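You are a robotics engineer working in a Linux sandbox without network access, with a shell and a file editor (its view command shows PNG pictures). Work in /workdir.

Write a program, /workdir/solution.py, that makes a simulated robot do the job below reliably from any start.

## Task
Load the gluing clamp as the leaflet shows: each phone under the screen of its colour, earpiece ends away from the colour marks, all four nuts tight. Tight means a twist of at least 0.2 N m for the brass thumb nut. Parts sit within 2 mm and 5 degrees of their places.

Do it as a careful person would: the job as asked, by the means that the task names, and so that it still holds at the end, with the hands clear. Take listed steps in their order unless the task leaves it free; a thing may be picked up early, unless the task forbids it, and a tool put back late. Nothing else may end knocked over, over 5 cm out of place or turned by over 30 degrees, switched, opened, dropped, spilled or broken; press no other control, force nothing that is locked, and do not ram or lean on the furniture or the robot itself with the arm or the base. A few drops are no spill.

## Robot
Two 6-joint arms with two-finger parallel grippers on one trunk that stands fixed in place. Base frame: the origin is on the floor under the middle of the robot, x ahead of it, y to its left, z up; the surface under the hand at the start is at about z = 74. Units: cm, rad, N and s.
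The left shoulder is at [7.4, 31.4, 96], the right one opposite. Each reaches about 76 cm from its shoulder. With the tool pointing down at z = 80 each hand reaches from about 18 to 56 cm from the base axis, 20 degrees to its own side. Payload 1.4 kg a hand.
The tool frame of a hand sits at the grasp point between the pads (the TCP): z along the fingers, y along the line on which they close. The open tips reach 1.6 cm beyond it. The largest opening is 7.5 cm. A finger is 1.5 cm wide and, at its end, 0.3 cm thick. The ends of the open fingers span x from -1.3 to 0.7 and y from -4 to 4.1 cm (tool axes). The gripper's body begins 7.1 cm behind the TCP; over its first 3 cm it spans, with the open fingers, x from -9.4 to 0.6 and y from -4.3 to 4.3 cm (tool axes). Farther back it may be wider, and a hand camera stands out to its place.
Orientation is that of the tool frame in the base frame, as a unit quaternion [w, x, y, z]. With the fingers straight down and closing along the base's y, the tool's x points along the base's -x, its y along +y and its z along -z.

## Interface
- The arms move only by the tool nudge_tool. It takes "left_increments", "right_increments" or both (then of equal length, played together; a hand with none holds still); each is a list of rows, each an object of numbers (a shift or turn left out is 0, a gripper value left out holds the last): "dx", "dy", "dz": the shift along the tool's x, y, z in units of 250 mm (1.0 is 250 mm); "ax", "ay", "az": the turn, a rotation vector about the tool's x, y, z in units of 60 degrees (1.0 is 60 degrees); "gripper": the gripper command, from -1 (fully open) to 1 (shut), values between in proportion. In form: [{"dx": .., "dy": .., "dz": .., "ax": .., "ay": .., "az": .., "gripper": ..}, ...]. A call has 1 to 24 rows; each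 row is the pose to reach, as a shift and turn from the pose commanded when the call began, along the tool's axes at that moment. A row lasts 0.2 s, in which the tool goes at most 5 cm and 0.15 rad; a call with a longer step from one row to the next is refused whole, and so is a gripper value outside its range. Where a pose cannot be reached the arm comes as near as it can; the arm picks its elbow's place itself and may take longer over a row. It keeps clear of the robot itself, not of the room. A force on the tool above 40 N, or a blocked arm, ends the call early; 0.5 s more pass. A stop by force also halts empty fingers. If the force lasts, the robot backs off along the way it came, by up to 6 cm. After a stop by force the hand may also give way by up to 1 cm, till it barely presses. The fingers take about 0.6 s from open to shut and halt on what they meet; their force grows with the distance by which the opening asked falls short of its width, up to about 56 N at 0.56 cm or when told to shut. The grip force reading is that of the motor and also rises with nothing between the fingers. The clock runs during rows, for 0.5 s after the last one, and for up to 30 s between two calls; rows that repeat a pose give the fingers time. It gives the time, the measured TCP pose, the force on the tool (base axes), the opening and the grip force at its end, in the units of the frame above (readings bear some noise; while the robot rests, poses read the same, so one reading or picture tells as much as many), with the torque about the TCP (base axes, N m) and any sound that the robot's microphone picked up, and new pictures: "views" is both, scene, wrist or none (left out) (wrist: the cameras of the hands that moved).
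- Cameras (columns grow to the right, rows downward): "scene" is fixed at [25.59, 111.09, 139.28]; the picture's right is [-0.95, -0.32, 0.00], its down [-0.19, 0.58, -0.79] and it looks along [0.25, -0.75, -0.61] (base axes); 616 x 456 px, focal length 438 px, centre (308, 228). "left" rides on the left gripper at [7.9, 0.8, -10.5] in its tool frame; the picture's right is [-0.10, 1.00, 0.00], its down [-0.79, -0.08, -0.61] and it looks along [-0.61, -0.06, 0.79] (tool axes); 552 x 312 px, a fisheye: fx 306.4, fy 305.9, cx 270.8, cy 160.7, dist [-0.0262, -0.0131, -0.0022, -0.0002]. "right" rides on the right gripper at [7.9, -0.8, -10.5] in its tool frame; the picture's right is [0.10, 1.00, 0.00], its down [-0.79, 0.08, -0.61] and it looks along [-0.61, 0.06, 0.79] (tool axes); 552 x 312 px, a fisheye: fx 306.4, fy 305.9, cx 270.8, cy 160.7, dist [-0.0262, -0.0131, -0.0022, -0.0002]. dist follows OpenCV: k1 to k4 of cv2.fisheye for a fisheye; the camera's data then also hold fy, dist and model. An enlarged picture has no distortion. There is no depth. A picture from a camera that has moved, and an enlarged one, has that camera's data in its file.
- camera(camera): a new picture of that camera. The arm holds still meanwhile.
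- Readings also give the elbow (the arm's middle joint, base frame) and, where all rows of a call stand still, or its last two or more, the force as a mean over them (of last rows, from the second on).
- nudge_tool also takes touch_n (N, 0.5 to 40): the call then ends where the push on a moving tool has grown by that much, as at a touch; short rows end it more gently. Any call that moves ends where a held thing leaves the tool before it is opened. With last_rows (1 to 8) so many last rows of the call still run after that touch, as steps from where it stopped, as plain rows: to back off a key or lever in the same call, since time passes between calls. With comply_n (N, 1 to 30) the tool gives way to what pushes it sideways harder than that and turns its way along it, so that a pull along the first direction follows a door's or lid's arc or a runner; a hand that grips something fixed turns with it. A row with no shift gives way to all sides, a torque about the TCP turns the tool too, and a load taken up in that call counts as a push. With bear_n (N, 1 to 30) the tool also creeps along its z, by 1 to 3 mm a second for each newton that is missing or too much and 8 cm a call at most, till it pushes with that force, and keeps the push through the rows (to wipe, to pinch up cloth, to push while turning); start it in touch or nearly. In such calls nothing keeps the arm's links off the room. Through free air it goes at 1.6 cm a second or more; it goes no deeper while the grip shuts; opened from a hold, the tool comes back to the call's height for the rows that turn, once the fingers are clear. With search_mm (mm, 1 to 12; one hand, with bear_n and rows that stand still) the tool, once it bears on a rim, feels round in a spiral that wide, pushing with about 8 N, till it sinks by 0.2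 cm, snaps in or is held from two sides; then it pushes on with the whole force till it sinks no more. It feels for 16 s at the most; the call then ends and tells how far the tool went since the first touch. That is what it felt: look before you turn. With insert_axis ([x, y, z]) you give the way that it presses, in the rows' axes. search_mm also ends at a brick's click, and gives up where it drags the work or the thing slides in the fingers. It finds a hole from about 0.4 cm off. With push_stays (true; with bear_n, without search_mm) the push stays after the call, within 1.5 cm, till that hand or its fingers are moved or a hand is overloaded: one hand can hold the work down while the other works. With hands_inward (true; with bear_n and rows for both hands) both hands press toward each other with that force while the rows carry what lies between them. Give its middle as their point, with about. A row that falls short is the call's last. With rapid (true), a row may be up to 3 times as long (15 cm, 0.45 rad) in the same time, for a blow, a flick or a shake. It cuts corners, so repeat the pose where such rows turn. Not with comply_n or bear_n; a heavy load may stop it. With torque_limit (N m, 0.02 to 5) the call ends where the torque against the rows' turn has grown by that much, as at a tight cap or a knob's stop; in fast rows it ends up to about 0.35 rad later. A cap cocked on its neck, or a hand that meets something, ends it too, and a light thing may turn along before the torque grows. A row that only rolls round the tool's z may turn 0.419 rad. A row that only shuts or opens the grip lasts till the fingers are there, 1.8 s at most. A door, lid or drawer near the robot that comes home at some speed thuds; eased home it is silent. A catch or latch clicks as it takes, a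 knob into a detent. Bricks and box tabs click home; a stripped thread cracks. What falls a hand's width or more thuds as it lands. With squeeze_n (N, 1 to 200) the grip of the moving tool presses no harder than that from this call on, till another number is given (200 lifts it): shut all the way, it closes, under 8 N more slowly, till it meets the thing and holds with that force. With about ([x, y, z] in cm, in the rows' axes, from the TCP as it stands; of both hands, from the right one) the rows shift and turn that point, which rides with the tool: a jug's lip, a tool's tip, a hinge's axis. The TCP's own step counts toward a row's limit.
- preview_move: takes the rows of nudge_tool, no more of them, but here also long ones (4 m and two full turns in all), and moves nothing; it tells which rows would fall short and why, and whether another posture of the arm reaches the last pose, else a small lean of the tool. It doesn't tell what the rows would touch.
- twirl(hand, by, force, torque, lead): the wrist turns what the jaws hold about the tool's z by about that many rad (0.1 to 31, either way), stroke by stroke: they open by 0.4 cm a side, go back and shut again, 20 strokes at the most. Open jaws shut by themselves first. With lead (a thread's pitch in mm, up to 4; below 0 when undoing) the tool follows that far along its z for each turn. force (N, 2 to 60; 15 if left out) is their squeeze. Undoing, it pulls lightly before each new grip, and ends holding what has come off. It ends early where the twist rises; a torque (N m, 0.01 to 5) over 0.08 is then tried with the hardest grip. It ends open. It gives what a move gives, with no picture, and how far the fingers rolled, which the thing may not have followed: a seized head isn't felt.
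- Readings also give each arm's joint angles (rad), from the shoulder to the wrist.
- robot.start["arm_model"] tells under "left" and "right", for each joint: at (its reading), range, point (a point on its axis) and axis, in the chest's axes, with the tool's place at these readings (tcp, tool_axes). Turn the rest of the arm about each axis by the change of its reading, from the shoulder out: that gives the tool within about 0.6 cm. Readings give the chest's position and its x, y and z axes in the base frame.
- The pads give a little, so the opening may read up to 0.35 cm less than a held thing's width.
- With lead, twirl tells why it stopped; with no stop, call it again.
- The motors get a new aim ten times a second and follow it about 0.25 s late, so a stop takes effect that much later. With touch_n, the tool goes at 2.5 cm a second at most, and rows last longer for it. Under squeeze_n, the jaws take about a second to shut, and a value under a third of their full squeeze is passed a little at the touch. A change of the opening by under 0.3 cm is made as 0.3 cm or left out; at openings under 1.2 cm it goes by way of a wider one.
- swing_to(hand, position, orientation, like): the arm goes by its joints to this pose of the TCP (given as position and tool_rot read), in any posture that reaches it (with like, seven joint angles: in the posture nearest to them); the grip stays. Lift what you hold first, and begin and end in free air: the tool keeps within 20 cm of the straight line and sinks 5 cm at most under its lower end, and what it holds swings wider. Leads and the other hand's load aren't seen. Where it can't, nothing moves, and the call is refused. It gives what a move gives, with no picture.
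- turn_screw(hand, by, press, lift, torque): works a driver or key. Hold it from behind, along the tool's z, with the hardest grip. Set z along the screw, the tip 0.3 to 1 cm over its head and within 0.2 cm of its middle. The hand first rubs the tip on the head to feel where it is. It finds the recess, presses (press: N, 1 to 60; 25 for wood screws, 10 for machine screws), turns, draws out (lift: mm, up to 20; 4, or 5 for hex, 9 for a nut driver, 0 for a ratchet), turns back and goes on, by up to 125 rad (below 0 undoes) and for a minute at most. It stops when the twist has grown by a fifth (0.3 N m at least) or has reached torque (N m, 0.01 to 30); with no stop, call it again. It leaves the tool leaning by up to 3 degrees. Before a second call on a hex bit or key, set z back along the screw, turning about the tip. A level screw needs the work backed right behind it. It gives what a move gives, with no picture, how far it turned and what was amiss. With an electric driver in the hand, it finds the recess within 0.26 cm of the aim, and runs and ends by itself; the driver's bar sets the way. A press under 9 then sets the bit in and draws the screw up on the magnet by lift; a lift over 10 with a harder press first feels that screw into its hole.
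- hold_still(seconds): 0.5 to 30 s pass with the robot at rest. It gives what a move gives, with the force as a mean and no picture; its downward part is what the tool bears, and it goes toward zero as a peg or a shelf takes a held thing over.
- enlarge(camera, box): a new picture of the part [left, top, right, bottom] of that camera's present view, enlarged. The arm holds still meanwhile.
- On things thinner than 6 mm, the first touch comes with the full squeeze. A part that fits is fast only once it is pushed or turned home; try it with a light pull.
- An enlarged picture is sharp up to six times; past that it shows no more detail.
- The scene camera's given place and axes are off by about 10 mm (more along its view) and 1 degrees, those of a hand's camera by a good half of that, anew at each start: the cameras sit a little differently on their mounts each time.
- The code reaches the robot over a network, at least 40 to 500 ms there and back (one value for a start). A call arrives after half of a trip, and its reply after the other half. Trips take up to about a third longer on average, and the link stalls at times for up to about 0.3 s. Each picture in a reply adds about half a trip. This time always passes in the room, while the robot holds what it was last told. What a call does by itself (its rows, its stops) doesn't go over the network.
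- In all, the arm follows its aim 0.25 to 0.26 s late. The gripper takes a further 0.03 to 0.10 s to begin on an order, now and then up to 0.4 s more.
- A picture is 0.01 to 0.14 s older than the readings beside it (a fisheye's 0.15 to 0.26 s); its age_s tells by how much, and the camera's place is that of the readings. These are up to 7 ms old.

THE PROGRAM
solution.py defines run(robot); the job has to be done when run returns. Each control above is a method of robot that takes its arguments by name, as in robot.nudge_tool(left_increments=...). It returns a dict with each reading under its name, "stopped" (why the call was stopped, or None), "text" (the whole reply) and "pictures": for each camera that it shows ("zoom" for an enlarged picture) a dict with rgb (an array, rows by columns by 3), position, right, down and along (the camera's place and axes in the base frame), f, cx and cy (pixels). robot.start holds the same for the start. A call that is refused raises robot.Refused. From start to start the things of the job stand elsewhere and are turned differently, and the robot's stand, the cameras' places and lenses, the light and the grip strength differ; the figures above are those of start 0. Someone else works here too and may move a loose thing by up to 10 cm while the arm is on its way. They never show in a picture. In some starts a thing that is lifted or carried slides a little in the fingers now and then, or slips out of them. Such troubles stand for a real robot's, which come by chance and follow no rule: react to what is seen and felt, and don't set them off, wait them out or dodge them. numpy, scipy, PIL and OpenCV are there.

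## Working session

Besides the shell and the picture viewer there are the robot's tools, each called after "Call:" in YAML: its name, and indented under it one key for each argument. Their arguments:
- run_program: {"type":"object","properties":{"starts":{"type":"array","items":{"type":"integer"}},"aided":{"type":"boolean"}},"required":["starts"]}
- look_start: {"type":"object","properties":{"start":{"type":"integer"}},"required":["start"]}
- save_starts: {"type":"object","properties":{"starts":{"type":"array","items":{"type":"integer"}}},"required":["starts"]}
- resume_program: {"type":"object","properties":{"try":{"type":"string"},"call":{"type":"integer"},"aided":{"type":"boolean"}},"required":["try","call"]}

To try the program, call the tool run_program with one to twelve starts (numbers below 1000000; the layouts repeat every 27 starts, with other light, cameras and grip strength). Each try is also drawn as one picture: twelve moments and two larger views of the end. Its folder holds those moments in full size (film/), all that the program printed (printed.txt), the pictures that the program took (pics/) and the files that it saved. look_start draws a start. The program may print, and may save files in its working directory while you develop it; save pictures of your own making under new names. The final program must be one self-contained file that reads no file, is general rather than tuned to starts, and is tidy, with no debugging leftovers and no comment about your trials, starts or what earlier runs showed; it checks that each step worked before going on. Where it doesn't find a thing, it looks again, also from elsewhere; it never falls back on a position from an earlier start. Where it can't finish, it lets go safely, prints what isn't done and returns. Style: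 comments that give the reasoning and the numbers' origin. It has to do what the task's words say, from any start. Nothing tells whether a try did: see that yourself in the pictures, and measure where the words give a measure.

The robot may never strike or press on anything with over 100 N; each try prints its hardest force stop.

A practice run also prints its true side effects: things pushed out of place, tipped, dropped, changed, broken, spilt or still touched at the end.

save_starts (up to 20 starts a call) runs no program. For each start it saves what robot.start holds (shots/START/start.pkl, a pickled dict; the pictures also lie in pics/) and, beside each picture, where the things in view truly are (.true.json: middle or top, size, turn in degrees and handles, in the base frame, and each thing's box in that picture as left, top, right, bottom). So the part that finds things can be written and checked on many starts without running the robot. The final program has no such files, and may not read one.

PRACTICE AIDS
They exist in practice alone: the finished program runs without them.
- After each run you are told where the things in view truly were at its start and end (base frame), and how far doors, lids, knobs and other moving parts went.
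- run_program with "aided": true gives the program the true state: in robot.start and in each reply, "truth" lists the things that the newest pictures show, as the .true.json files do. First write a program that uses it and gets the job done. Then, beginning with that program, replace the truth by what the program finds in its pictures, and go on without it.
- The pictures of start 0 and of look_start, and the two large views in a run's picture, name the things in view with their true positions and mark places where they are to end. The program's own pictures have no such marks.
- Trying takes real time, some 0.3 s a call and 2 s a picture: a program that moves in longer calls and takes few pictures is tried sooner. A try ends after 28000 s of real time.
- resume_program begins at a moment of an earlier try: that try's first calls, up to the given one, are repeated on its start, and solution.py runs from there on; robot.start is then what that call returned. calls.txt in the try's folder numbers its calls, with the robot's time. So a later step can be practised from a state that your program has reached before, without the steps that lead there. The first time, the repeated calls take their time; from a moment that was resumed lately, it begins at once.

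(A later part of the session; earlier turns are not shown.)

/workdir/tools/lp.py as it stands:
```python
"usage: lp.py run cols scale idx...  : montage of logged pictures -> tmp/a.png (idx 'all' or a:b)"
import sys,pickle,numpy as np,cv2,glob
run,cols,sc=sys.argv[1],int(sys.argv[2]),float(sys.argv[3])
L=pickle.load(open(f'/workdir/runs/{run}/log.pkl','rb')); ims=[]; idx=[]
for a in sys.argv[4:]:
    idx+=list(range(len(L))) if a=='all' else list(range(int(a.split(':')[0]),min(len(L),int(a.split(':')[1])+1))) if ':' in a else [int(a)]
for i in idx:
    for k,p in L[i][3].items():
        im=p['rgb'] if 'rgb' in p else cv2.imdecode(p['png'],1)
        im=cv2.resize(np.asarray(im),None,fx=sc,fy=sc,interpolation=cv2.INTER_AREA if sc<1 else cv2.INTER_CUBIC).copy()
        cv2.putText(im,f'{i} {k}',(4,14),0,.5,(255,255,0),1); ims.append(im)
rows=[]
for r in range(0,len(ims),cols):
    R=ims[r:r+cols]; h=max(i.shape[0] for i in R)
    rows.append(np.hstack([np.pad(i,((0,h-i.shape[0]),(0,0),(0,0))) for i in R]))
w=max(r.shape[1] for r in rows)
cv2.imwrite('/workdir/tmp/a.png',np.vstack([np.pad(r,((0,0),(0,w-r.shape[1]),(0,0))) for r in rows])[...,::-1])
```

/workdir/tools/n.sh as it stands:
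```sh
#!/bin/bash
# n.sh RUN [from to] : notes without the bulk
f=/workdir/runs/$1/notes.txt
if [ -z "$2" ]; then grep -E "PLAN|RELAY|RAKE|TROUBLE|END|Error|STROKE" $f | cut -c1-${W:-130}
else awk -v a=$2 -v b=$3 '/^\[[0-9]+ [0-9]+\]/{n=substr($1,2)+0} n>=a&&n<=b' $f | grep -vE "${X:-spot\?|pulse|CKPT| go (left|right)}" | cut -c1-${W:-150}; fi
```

View /workdir/tmp/a.png

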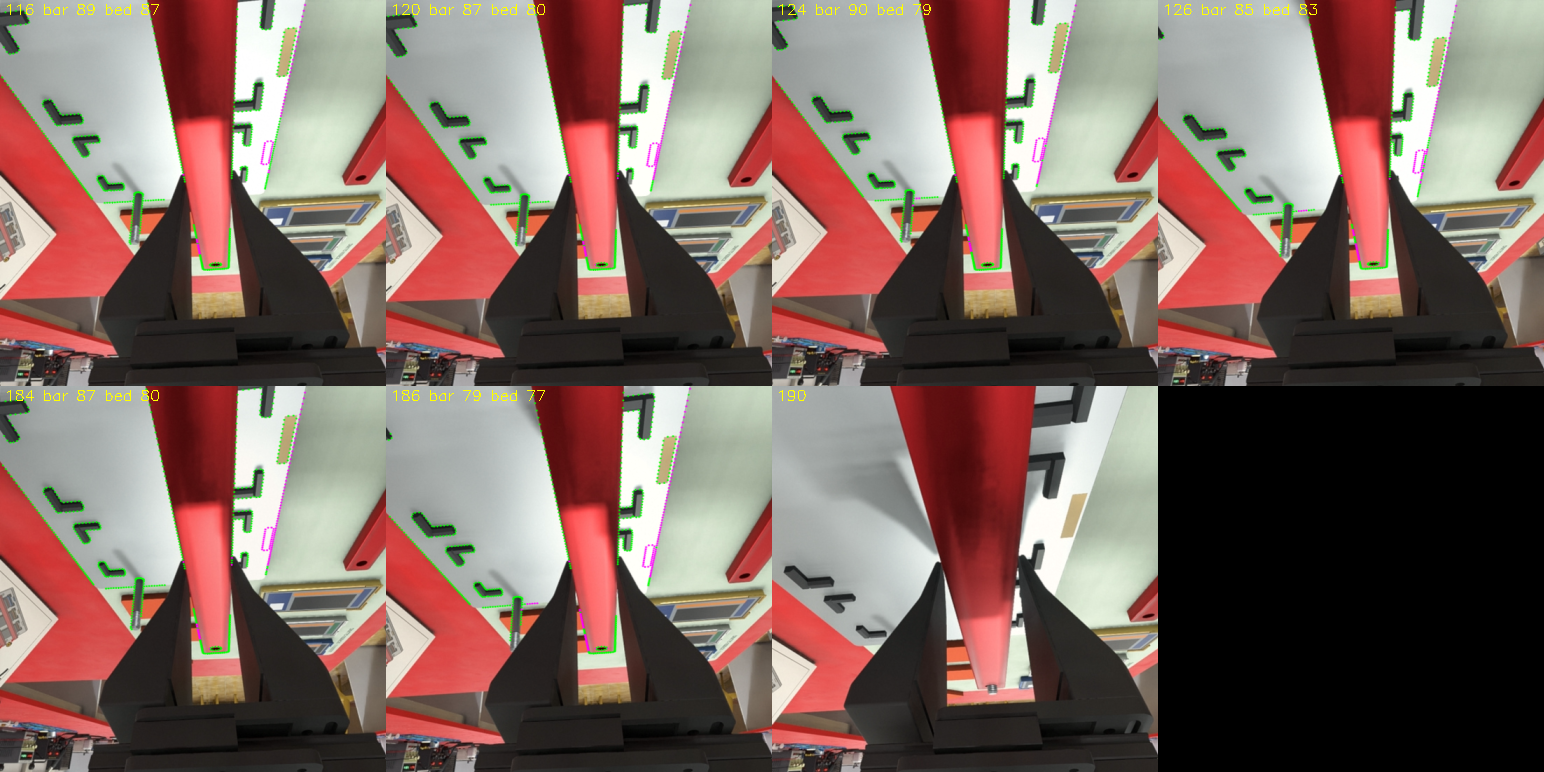

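```bash
cd /workdir; cat > tools/land.sh <<'E'
#!/bin/bash
# land.sh RUN from to : landings
tools/n.sh $1 $2 $3 | awk '/PLAN|RELAY|CHECK|TROUBLE/{print substr($0,1,110)} / miss \[/{m=$0; sub(/.*miss /,"",m); if(l){print l, "->", m; l=""} last=m} / lower /{l=$1" "last}'
E
chmod +x tools/land.sh; tools/land.sh 021_start1 80 172; tools/land.sh 021_start6 68 218; tools/land.sh 021_start12 48 274; tools/land.sh 021_start9 195 272;  python3 tools/lp.py 021_start1 3 1 205:216
```

```text
[80 233] PLAN bar [35.41 13.83 75.26] to [-3.60  0.00  1.22] hold [-1.43  0.00  0.82] 23.00 roll 0.00
[90  -> [-0.32  0.15  2.14  1.07  0.19  0.07]
[115 [ 0.25 -0.12  0.79 -0.94 -0.89  0.01] -> [-0.08  0.03 -0.86 -0.37  1.22  0.00]
[120 313] CHECK bar [ 0.04 -0.33 -0.04  0.57  0.46  0.02]
[121 315] PLAN bar [30.79 14.04 75.30] to [3.60 0.00 1.22] hold [-1.43  0.00  0.82] 23.00 roll 0.81
[128 [-0.08  0.03 -0.86 -0.37  1.22  0.00] -> [-0.23  0.43  1.91  0.43 -0.15 -0.33]
[154 [ 0.31 -0.14  0.89  0.06 -0.76 -0.11] -> [ 0.00 -0.02 -0.16 -0.01 -0.58 -0.10]
[167 [ 0.27 -0.09  0.96 -0.65  0.23 -0.13] -> [-0.04 -0.04 -0.74  0.07  2.34 -0.09]
[172 388] CHECK bar [-0.00  0.33  0.11  0.25 -0.74  0.09]
[68 181] PLAN bar [44.62 14.06 74.96] to [-3.60  0.00  1.22] hold [-1.43  0.00  0.82] 23.00 roll 0.00
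[75  -> [-0.11  0.03  1.65  0.79  0.53 -0.05]
[96 [ 0.25 -0.14  0.85 -0.42 -1.37  0.01] -> [-0.09 -0.01 -0.99  0.06  0.43 -0.01]
[101 241] CHECK bar [ 0.03 -0.10 -0.08  0.42 -0.12  0.07]
[102 243] PLAN bar [39.94 14.20 75.02] to [3.60 0.00 1.22] hold [-1.12  0.00  0.68] 34.00 roll 7.49
[110 [-0.09 -0.01 -0.99  0.06  0.43 -0.01] -> [-0.43  1.20  1.32  1.45  1.76  0.18]
[133 [ 0.26 -0.84  1.07  0.76 -1.04  0.00] -> [-0.01 -2.27 -0.02  0.73 -0.23 -0.39]
[154 [ 0.11  0.19  0.90  0.41 -0.37  0.05] -> [-0.15 -0.86 -0.22  0.18  0.22 -0.09]
[176 [ 0.29 -0.19  1.24 -1.23 -0.67 -0.10] -> [-0.03 -0.31 -0.12 -0.42 -0.28 -0.09]
[193 [ 0.24 -0.16  0.93  1.08 -1.46  0.02] -> [-0.06 -0.81 -0.13  0.40 -0.25 -0.32]
[214 [ 0.36  0.32  1.74 -1.09 -1.40  0.08] -> [-0.06  0.19 -0.59 -0.38 -0.76 -0.00]
[218 397] CHECK bar [-0.04 -0.29 -0.10  0.43 -0.08 -0.03]
[48 148] PLAN bar [48.92 15.35 74.99] to [-3.60  0.00  1.22] hold [-1.26  0.00  0.75] 29.00 roll 4.00
[56  -> [-0.26  0.22  1.44  0.76  1.53 -0.14]
[79 [ 0.27 -0.78  0.80 -1.18  0.77 -0.09] -> [ 0.00 -0.06 -0.18 -0.02  0.72 -0.07]
[106 [ 0.32 -0.06  1.47  0.31 -1.07 -0.00] -> [-0.11 -0.46 -0.26  0.46  1.36 -0.09]
[127 [ 0.17  0.03  0.61 -1.51 -0.29  0.06] -> [-0.07  0.10 -0.53 -1.15  0.29  0.10]
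[131 270] CHECK bar [ 0.04 -0.39 -0.18  0.59  0.23  0.00]
[132 273] PLAN bar [44.26 15.24 74.79] to [3.60 0.00 1.22] hold [-0.12  0.00  0.68] 34.00 roll 15.86
[139 [-0.07  0.10 -0.53 -1.15  0.29  0.10] -> [-1.19  0.13  1.36  0.52  2.72  0.06]
[174 [ 0.56 -1.11  3.02  0.81 -3.73 -0.36] -> [-0.02  0.06 -0.75  0.09 -1.55 -0.07]
[273 573] TROUBLE no hold is found for the bar
[195 340] PLAN bar [36.89 28.23 75.45] to [-3.60  0.00  1.22] hold [1.43 0.00 0.82] 23.00 roll 0.39
[201  -> [-0.06  0.14  1.88 -0.11  0.09  0.07]
[218 [ 0.31 -0.09  0.86  0.05 -1.04  0.16] -> [-0.05 -0.15 -0.18  0.21  0.40  0.15]
[234 [ 0.30 -0.14  0.96 -0.29 -1.18 -0.02] -> [-0.07 -0.23 -0.18  0.15  0.41 -0.03]
[249 [ 0.29 -0.08  0.93  0.39 -0.92 -0.02] -> [-0.09  0.24 -0.20 -0.17  0.39  0.05]
[267 [ 0.37 -0.16  1.11 -0.94 -1.22 -0.04] -> [-0.07 -0.20 -0.53 -0.72 -1.34 -0.00]
```

View /workdir/tmp/a.png

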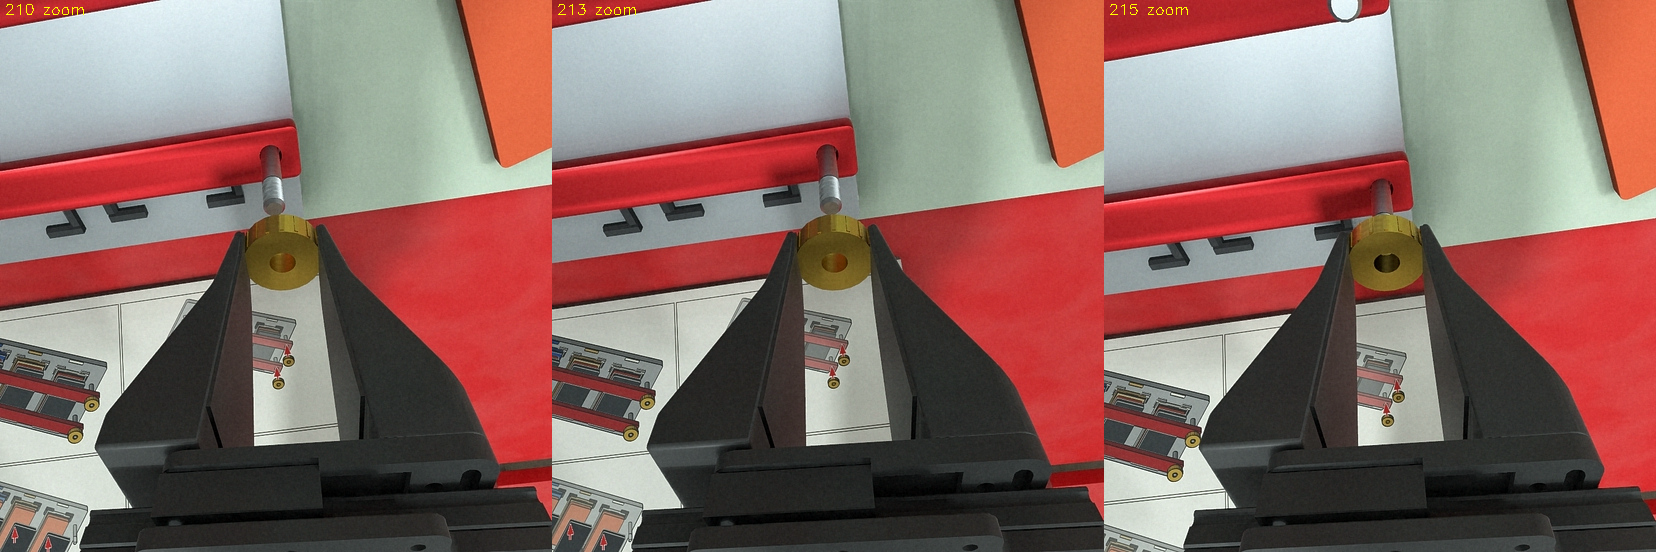

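```bash
cd /workdir && ls && wc -l src/* dev/* && ls runs
```

```text
__pycache__
dev
pics
runs
shots
solution.py
src
start0
tmp
tools
   151 src/10_geom.py
   218 src/20_shapes.py
   249 src/30_vision.py
    60 src/40_kin.py
   287 src/50_arm.py
   326 src/60_bench.py
   320 src/70_hands.py
    83 src/80_nuts.py
   244 src/90_job.py
    30 dev/arm2.py
    39 dev/arm3.py
    59 dev/base.py
    20 dev/cam.py
    20 dev/common.py
    14 dev/e1.py
    35 dev/e2.py
    28 dev/e3.py
    18 dev/e4.py
    40 dev/e5.py
    12 dev/e6.py
    15 dev/e7.py
   102 dev/fit.py
    48 dev/geo.py
    72 dev/geo_bed.py
    33 dev/kin.py
    54 dev/wrap.py
    21 dev/x1.py
    12 dev/x2.py
    11 dev/x3.py
    63 dev/x4.py
     7 dev/x5.py
    14 dev/x6.py
    15 dev/x7.py
    18 dev/x8.py
  2738 total
001_start0
003_start0
004_start0
005_start0
006_start0
007_start2
008_start2
009_start0
010_start0
011_start1
011_start11
011_start12
011_start3
012_start1
012_start11
012_start12
012_start3
013_start0
014_start1
014_start12
014_start3
015_start0
015_start1
015_start4
016_start0
016_start4
017_start0
018_start0
018_start1
018_start12
018_start2
018_start6
018_start9
019_start1
019_start12
019_start6
019_start9
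020_start1
020_start12
020_start6
021_start1
021_start12
021_start6
021_start9
```

```bash
cd /workdir && cat src/10_geom* src/20_shapes*
```

```text
from contextlib import suppress
from functools import lru_cache

import cv2
import numpy as np
from scipy.optimize import least_squares
from scipy.spatial import ConvexHull
from scipy.spatial.transform import Rotation

DEG = np.pi / 180
UP = np.array([0.0, 0.0, 1.0])


# ---------------------------------------------------------------- geometry

def rot(vector):
    return cv2.Rodrigues(np.array(vector, float))[0]


def rotvec(R):
    return Rotation.from_matrix(R).as_rotvec()


def pose(p=(0, 0, 0), R=np.eye(3)):
    T = np.eye(4)
    T[:3, :3], T[:3, 3] = R, p
    return T


def shift(x=0.0, y=0.0, z=0.0):
    return pose((x, y, z))


def turn(x=0.0, y=0.0, z=0.0):
    return pose(R=rot((x, y, z)))


def flat(x, y, z, yaw=0.0):
    return pose((x, y, z), rot((0, 0, yaw)))


def lifted(T, height):
    return shift(z=height) @ T


def inv(T):
    return pose(-T[:3, :3].T @ T[:3, 3], T[:3, :3].T)


def apply(T, points):
    return np.asarray(points, float) @ T[:3, :3].T + T[:3, 3]


def gap(A, B):
    """Shift and rotation vector that take pose A to pose B, in the axes both are given in."""
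    return np.r_[B[:3, 3] - A[:3, 3], rotvec(B[:3, :3] @ A[:3, :3].T)]


def moved(T, d):
    return pose(T[:3, 3] + d[:3], rot(d[3:]) @ T[:3, :3])


def heading(T):
    return np.arctan2(T[1, 0], T[0, 0])


def slope(T):
    return np.arccos(np.clip(T[2, 2], -1, 1))


def wrap(angle, period=2 * np.pi):
    return (angle + period / 2) % period - period / 2


def norm(v):
    return np.linalg.norm(v, axis=-1)


def unit(v):
    return v / np.maximum(norm(v), 1e-12)[..., None]


def ramp(x, zero, one):
    return np.clip((x - zero) / (one - zero), 0, 1)


def grid(u0, u1, v0, v1, step):
    """Cell centres that fill a rectangle."""
    u, v = [np.linspace(a, b, 2 * max(1, round(abs(b - a) / step)) + 1)[1::2] for a, b in ((u0, u1), (v0, v1))]
    return np.stack(np.meshgrid(u, v), -1).reshape(-1, 2)


def frame(a, b, width, step):
    """Points in a band of that width outside the rectangle of half sides a and b."""
    sides = [grid(-a, a, b, b + width, step), grid(a, a + width, -b, b, step)]
    return np.vstack(sides + [-s for s in sides])


def circle(radius, n=24, centre=(0, 0)):
    t = np.arange(n) * 2 * np.pi / n
    return radius * np.c_[np.cos(t), np.sin(t)] + centre


def prism(outline, z0, z1):
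    return [(u, v, z) for u, v in outline for z in (z0, z1)]


CORNERS = [(su, sv) for su in (-1, 1) for sv in (-1, 1)]


def rounded(a, b, r=0.0):
    arc = np.linspace(0, np.pi / 2, 4 if r else 1)
    return [(su * (a - r + r * np.cos(t)), sv * (b - r + r * np.sin(t))) for su, sv in CORNERS for t in arc]


class Solid:
    """A convex body: it has an outline, and it hides what lies behind it."""

    def __init__(self, vertices, tint=None, room=np.inf):
        self.vertices, self.tint, self.room = np.array(vertices, float), tint, room
        hull = ConvexHull(self.vertices)
        self.faces = hull.equations
        self.planes = np.unique(self.faces.round(6), axis=0)
        self.edges = np.array([(tri[k - 1], tri[k - 2], f, other[k])
                               for f, (tri, other) in enumerate(zip(hull.simplices, hull.neighbors))
                               for k in range(3)
                               if other[k] > f and self.faces[f, :3] @ self.faces[other[k], :3] < 1 - 1e-6])

    def outline(self, eye):
        """Ends and outward directions of the edges between faces turned to and from the eye."""
        front = self.faces[:, :3] @ eye + self.faces[:, 3] > 0
        a, b, f, g = self.edges[front[self.edges[:, 2]] != front[self.edges[:, 3]]].T
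        return self.vertices[a], self.vertices[b], self.faces[f, :3] + self.faces[g, :3]

    def creases(self, eye):
        """The same for the square edges between two faces that are both turned to the eye."""
        front = self.faces[:, :3] @ eye + self.faces[:, 3] > 0.5
        f, g = self.edges[:, 2:].T
        a, b, f, g = self.edges[front[f] & front[g] & ((self.faces[f] * self.faces[g])[:, :3].sum(1) < 0.1)].T
        return self.vertices[a], self.vertices[b], self.faces[f, :3] - self.faces[g, :3]

    def hides(self, eye, points, margin, far=1.0):
        """Whether the sight lines to the points, up to `far` times their length, pass through."""
        start = self.planes[:, :3] @ eye + self.planes[:, 3] - margin
        rate = (points - eye) @ self.planes[:, :3].T
        t = -start / np.where(np.abs(rate) < 1e-9, 1e-9, rate)
        return np.where(rate < 0, t, 0).max(1).clip(0) < np.minimum(np.where(rate < 0, 99, t).min(1), far)

    def clearance(self, points):
        """A lower bound of each point's distance; below 0 inside."""
        return (points @ self.planes[:, :3].T + self.planes[:, 3]).max(1)


# ---------------------------------------------------------------- the parts

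class Shape:
    """What a thing looks like. Its origin is the middle of its top face, u runs along it, w up."""

    def __init__(self, name, half, thick, period=2 * np.pi):
        self.name, self.half, self.thick, self.period = name, np.array(half), thick, period
        self.kind = name.split()[-1]
        # Height of the top face over the table as laid out: the mat is 0.4 thick, a screen's stand 0.85.
        self.top = thick + (1.25 if self.kind == 'screen' else 0.4)
        self.solids, self.lines, self.patches = [], [], []
        a, b = half
        skin = circle(a, 16) if period == 0 else np.vstack([frame(a - 0.1, b - 0.1, 0.2, 0.5), grid(-a, a, -b, b, 1.0)])
        self.skin = np.c_[skin, np.zeros(len(skin))]

    def solid(self, vertices, tint=None, room=np.inf):
        """`room` is how far an edge is from the next one that it could be taken for."""
        self.solids.append(Solid(vertices, tint, room))

    def line(self, a, b, outward, tint, room=np.inf):
        """A printed edge, with more of the tint on its inner side."""
        self.lines.append((np.array(a, float), np.array(b, float), np.array(outward, float), tint, room))

    def rectangle(self, u0, u1, v0, v1, tint, room=np.inf, trim=0.1, w=0.02):
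        for u, out in ((u0, -1), (u1, 1)):
            self.line((u, v0 + trim, w), (u, v1 - trim, w), (out, 0, 0), tint, room)
        for v, out in ((v0, -1), (v1, 1)):
            self.line((u0 + trim, v, w), (u1 - trim, v, w), (0, out, 0), tint, room)

    def ring(self, centre, radius, tint, room=np.inf, w=0.0):
        for d in circle(1, 12):
            middle, side = np.r_[centre + radius * d, w], 0.24 * radius * np.array([-d[1], d[0], 0])
            self.line(middle - side, middle + side, (*d, 0), tint, room)

    def patch(self, colour, weight, points):
        """Points that show the colour class, or with a weight below 0 do not."""
        self.patches.append((colour, weight, np.c_[points, np.zeros(len(points))]))

    def edge_points(self, eye, step, blur):
        """Points along the edges that the eye sees, with direction, outward direction and tint."""
        edges = [(*line[:4], -1) for line in self.lines if line[4] > blur]
        for i, solid in enumerate(self.solids):
            if solid.tint and solid.room > blur:
                edges += [(*edge, solid.tint, i) for edge in zip(*solid.outline(eye))]
        if self.kind in ('pad', 'platen') and blur < 0.2:
            edges += [(*edge, 'any', 0) for edge in zip(*self.solids[0].creases(eye))]
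        a, b, out, tint, owner = map(np.array, zip(*edges))
        count = np.floor(norm(b - a) / step + 0.7).astype(int)
        e = np.repeat(np.arange(len(a)), count)
        t = (np.arange(len(e)) - np.repeat(np.cumsum(count) - count, count) + 0.5) / count[e]
        points, keep = a[e] + t[:, None] * (b - a)[e], np.ones(len(e), bool)
        # An outline in front of another solid of the same thing has no contrast, so it goes too.
        far = np.where(owner[e] < 0, 0.985, 9.0)
        for i, solid in enumerate(self.solids):
            keep &= ~solid.hides(eye, points, 0.02, far) | (owner[e] == i)
        e = e[keep]
        return points[keep], unit(b - a)[e], out[e], tint[e]


# All sizes below are in cm and were measured in enlarged pictures of the parts.
COLOURS = ('white', 'gold', 'blue')
PHONE_HALF = {'white': (5.8, 2.8), 'gold': (6.2, 2.95), 'blue': (6.6, 3.1)}
NEST_V = {'white': 8.4, 'gold': 0.0, 'blue': -8.4}
STUD_U, STUD_V, STUD_TOP = 3.6, 13.3, 5.1
FACE = 0.35  # tool x of the fingers' side that faces the camera; the tip ends 1.3 behind it
RIM_TINT = {'white': 'light', 'gold': 'gold', 'blue': 'blue'}


def own_colour(shape, colour, points, weight):
    for other, cast in (('gold', 'warm'), ('blue', 'cool')):
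        shape.patch(cast, weight if other == colour else -0.6 * weight, points)


def make_phone(colour):
    """u points to the earpiece end, which has the large board with the white chip."""
    a, b = PHONE_HALF[colour]
    shape = Shape(colour + ' phone', (a, b), 0.62)
    shape.solid(prism(rounded(a, b), -0.62, 0), RIM_TINT[colour], 0.25)
    lip = [(0, 0), (0.15, 0), (0.08, 0.22), (0, 0.22)]
    for su, sv in CORNERS:
        shape.solid([(su * (a - d), sv * (b - s), z) for d, z in lip for s in (0, 1.73)], RIM_TINT[colour], 0.12)
        shape.solid([(su * (a - s), sv * (b - d), z) for d, z in lip for s in (0, 1.73)], RIM_TINT[colour], 0.12)
    # The print scales with the phone: battery, flex strip, large board, small board and chip.
    battery, strip, large, small, chip = np.array([
        (-0.694, 0.387, -0.370, 0.773), (-0.755, 0.425, -0.701, -0.479), (0.464, 0.869, -0.775, 0.774),
        (-0.888, -0.760, -0.739, 0.738), (0.539, 0.795, 0.087, 0.669)]) * (a, a, b, b)
    for box, tint in ((battery, 'dark'), (strip, 'gold'), (large, 'dark'), (small, 'dark'), (chip, 'light')):
        shape.rectangle(*box, tint)
    for inset, tint in ((0.242, 'dark'), (0.436, 'light')):
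        shape.rectangle(inset - a, a - inset, inset - b, b - inset, tint, 0.19, 0.2)
    shape.patch('black', 1.0, grid(*battery, 0.3))
    shape.patch('black', -0.4, grid(*chip, 0.3))
    shape.patch('black', -0.3, grid(*strip, 0.3))
    shape.patch('black', -0.3, frame(a + 0.2, b + 0.2, 0.5, 0.3))
    shape.patch('gold', 1.0, grid(*strip, 0.3))
    shape.patch('gold', -1.0, grid(*battery, 0.3))
    own_colour(shape, colour, frame(a - 0.2, b - 0.2, 0.16, 0.3), 0.8)
    return shape


def make_screen(colour):
    """u points to the earpiece slot; the other end has the round button."""
    a, b = np.array(PHONE_HALF[colour]) - 0.2
    shape = Shape(colour + ' screen', (a, b), 0.3)
    shape.solid(prism(rounded(a, b), -0.3, 0), 'any', 0.27)
    display = (-0.7445 * a, 0.778 * a, -0.899 * b, 0.899 * b)
    # The display lacks the bezel's colour; mere darkness would also fit the blue bezel's outer edge.
    shape.rectangle(*display, {'white': 'dark', 'gold': 'blue', 'blue': 'gold'}[colour])
    shape.rectangle(0.873 * a, 0.899 * a, -0.24 * b, 0.24 * b, 'dark', 0.3, 0.03)
    shape.ring((-0.879 * a, 0), 0.165 * b, 'any', 0.3, 0.02)
    bezel = np.vstack([grid(s * 0.8 * a, s * 0.98 * a, -0.95 * b, 0.95 * b, 0.3) for s in (-1, 1)])
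    shape.patch('black', 1.0, grid(*display, 0.3))
    shape.patch('black', -0.7, bezel)
    shape.patch('black', -0.3, frame(a, b, 0.5, 0.3))
    own_colour(shape, colour, bezel, 0.7)
    shape.patch('mat', -0.5, bezel)
    return shape


def make_slab(name, a, b, thick, corner, colour, tint):
    shape = Shape(name, (a, b), thick, np.pi)
    shape.solid(prism(rounded(a, b, corner), -thick, 0), tint)
    shape.patch(colour, 0.5, grid(-a, a, -b, b, 0.3))
    shape.patch(colour, 0.5, frame(a - 0.8, b - 0.8, 0.6, 0.3))
    shape.patch(colour, -1.0, frame(a + 0.3, b + 0.3, 0.7, 0.3))
    return shape


def make_pad(width=5.2):
    """In a grip the foam narrows, along its whole length, to the fingers' opening."""
    return make_slab('pad', 5.6, width / 2, 0.8, 0.4, 'orange', 'orange')


def make_bar():
    shape = make_slab('bar', 14.5, 1.1, 1.0, 0.25, 'red', 'red')
    for end in (-1, 1):
        shape.ring((end * STUD_V, 0), 0.475, 'any', 0.4)
        shape.line((end * 14.5, -0.8, 0.02), (end * 14.5, 0.8, 0.02), (end, 0, 0), 'any')
        shape.patch('red', -0.3, grid(end * 14.9, end * 15.9, -1.1, 1.1, 0.3))
        shape.patch('red', 0.3, grid(end * 11.5, end * 14.3, -0.9, 0.9, 0.3))
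    return shape


def make_nut():
    shape = Shape('nut', (1.3, 1.3), 1.4, 0)
    shape.solid(prism(circle(1.3), -0.9, 0), 'brass')
    shape.solid(prism(circle(0.8), -1.4, -0.9))
    shape.ring((0, 0), 0.42, 'any', 0.4)
    shape.patch('brass', 1.0, np.vstack([circle(r) for r in (0.65, 0.9, 1.15)]))
    shape.patch('brass', -1.0, np.vstack([circle(r) for r in (2.0, 2.3)]))
    return shape


def make_bed():
    """u points away from the colour marks."""
    shape = Shape('bed', (8.25, 14.5), 1.4)
    shape.rectangle(-8.25, 8.25, -14.5, 14.5, 'steel', 0.6, 0.8, 0)
    stop = [(0, 0), (0.5, 0), (0.5, 0.4), (0.15, 0.4), (0, 0.25)]
    stops, around = [], []
    for colour, v in NEST_V.items():
        a, b = np.array(PHONE_HALF[colour]) + 0.04
        for su, sv in CORNERS:
            shape.solid([(su * (a + d), v + sv * (b + s), z) for d, z in stop for s in (-1.3, 0.5)], 'dark')
            shape.solid([(su * (a + s), v + sv * (b + d), z) for d, z in stop for s in (-1.3, 0)], 'dark')
            stops += [(su * (a + 0.25), v + sv * (b - s)) for s in (-0.25, 0.2, 0.6, 1.0)]
            stops += [(su * (a - s), v + sv * (b + 0.25)) for s in (0.2, 0.6, 1.0)]
            around += [(su * (a + 0.3), v + sv * (b - 2.0)), (su * (a - 2.1), v + sv * (b + 0.7))]
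        shape.rectangle(-8.1, -7.5, v - 1.4, v + 1.4, RIM_TINT[colour], trim=0.05, w=0)
        if colour != 'white':
            shape.patch(colour, 0.3, grid(-8.0, -7.6, v - 1.2, v + 1.2, 0.3))
            shape.patch(colour, -0.3, grid(7.6, 8.0, v - 1.2, v + 1.2, 0.3))
    for su, sv in CORNERS:
        centre = (su * STUD_U, sv * STUD_V)
        shape.solid(prism(circle(0.4, 24, centre), 0, STUD_TOP - 0.24)
                    + [(*p, STUD_TOP) for p in circle(0.23, 24, centre)], 'any')
        shape.skin = np.vstack([shape.skin] + [(*p, w) for p in circle(0.4, 8, centre) for w in (1, 2, 3, 4, STUD_TOP)])
    shape.skin = np.vstack([shape.skin, np.c_[stops, np.full(len(stops), 0.4)]])
    shape.patch('dim', 1.0, stops)
    shape.patch('dim', -1.0, around)
    shape.patch('mat', -0.4, frame(7.0, 12.8, 1.0, 0.5))
    shape.patch('mat', 0.4, grid(-10.5, -9.0, -14, 14, 0.5))
    return shape


def make_fingers(opening):
    """Both fingers in the tool frame: bodies that hide and collide, and the outline of the tips."""
    shape = Shape('fingers', (0, 0), 0)
    for side in (-1, 1):
        def at(x, y, z):
            return np.array((FACE + x, side * (opening / 2 + y), z))
        near, outer, far = at(0, 0, 1.6), at(0, 0.283, 1.6), at(-1.29, -0.02, 1.45)
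        for a, b, out in ((near, outer, (0, 0, 1)), (near, far, (0, -side, 0)),
                          (far, at(-3.9, 0.11, -1.5), (0, -side, 0)), (outer, at(0, 0.6, -0.2), (0, side, 0))):
            shape.line(a + 0.08 * (b - a), b - 0.08 * (b - a), out, 'dark')
    return shape


@lru_cache(64)
def finger_bodies(opening):
    tip = [(0, 0, 1.6), (0, 0.3, 1.6), (-1.3, 0, 1.5), (-1.3, 0.3, 1.5)]
    neck = [(0, 0, -0.5), (0, 0.7, -0.5), (-3.1, 0, -0.5), (-3.1, 0.5, -0.5)]
    root = [(0, 0, -7), (0, 3.3, -7), (-8.7, 0, -7), (-8.7, 1.5, -7)]
    bodies = [Solid([(FACE + x, side * (opening / 2 + y), z) for x, y, z in part])
              for side in (-1, 1) for part in (tip + neck, neck + root)]
    return bodies + [Solid(prism([(x, y) for x in (0.6, -9.4) for y in (-4.6, 4.6)], -12, -6.3))]


# The camera is a cube of 2.3 cm on a strut; 0.4 cm is added for its mount's play.
CAMERA_BODY = Solid([(x, y, z) for x, z in ((8.9, -9.3), (10.8, -11.7), (8.4, -13.6), (0, -13.6), (0, -11.5))
                     for y in (-2.4, 2.4)])
PHONE = {colour: make_phone(colour) for colour in COLOURS}
SCREEN = {colour: make_screen(colour) for colour in COLOURS}
PLATEN = make_slab('platen', 5.7, 2.75, 0.8, 0.27, 'black', 'black')
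PAD, BAR, NUT, BED = make_pad(), make_bar(), make_nut(), make_bed()
STAND = prism(grid(-4, 4, -1.8, 1.8, 0.6), -0.3, -0.7)  # points of a screen's stand, in the screen's frame
COUNT = {**dict.fromkeys([*PHONE.values(), *SCREEN.values()], 1), PAD: 3, PLATEN: 3, BAR: 2, NUT: 4}
```

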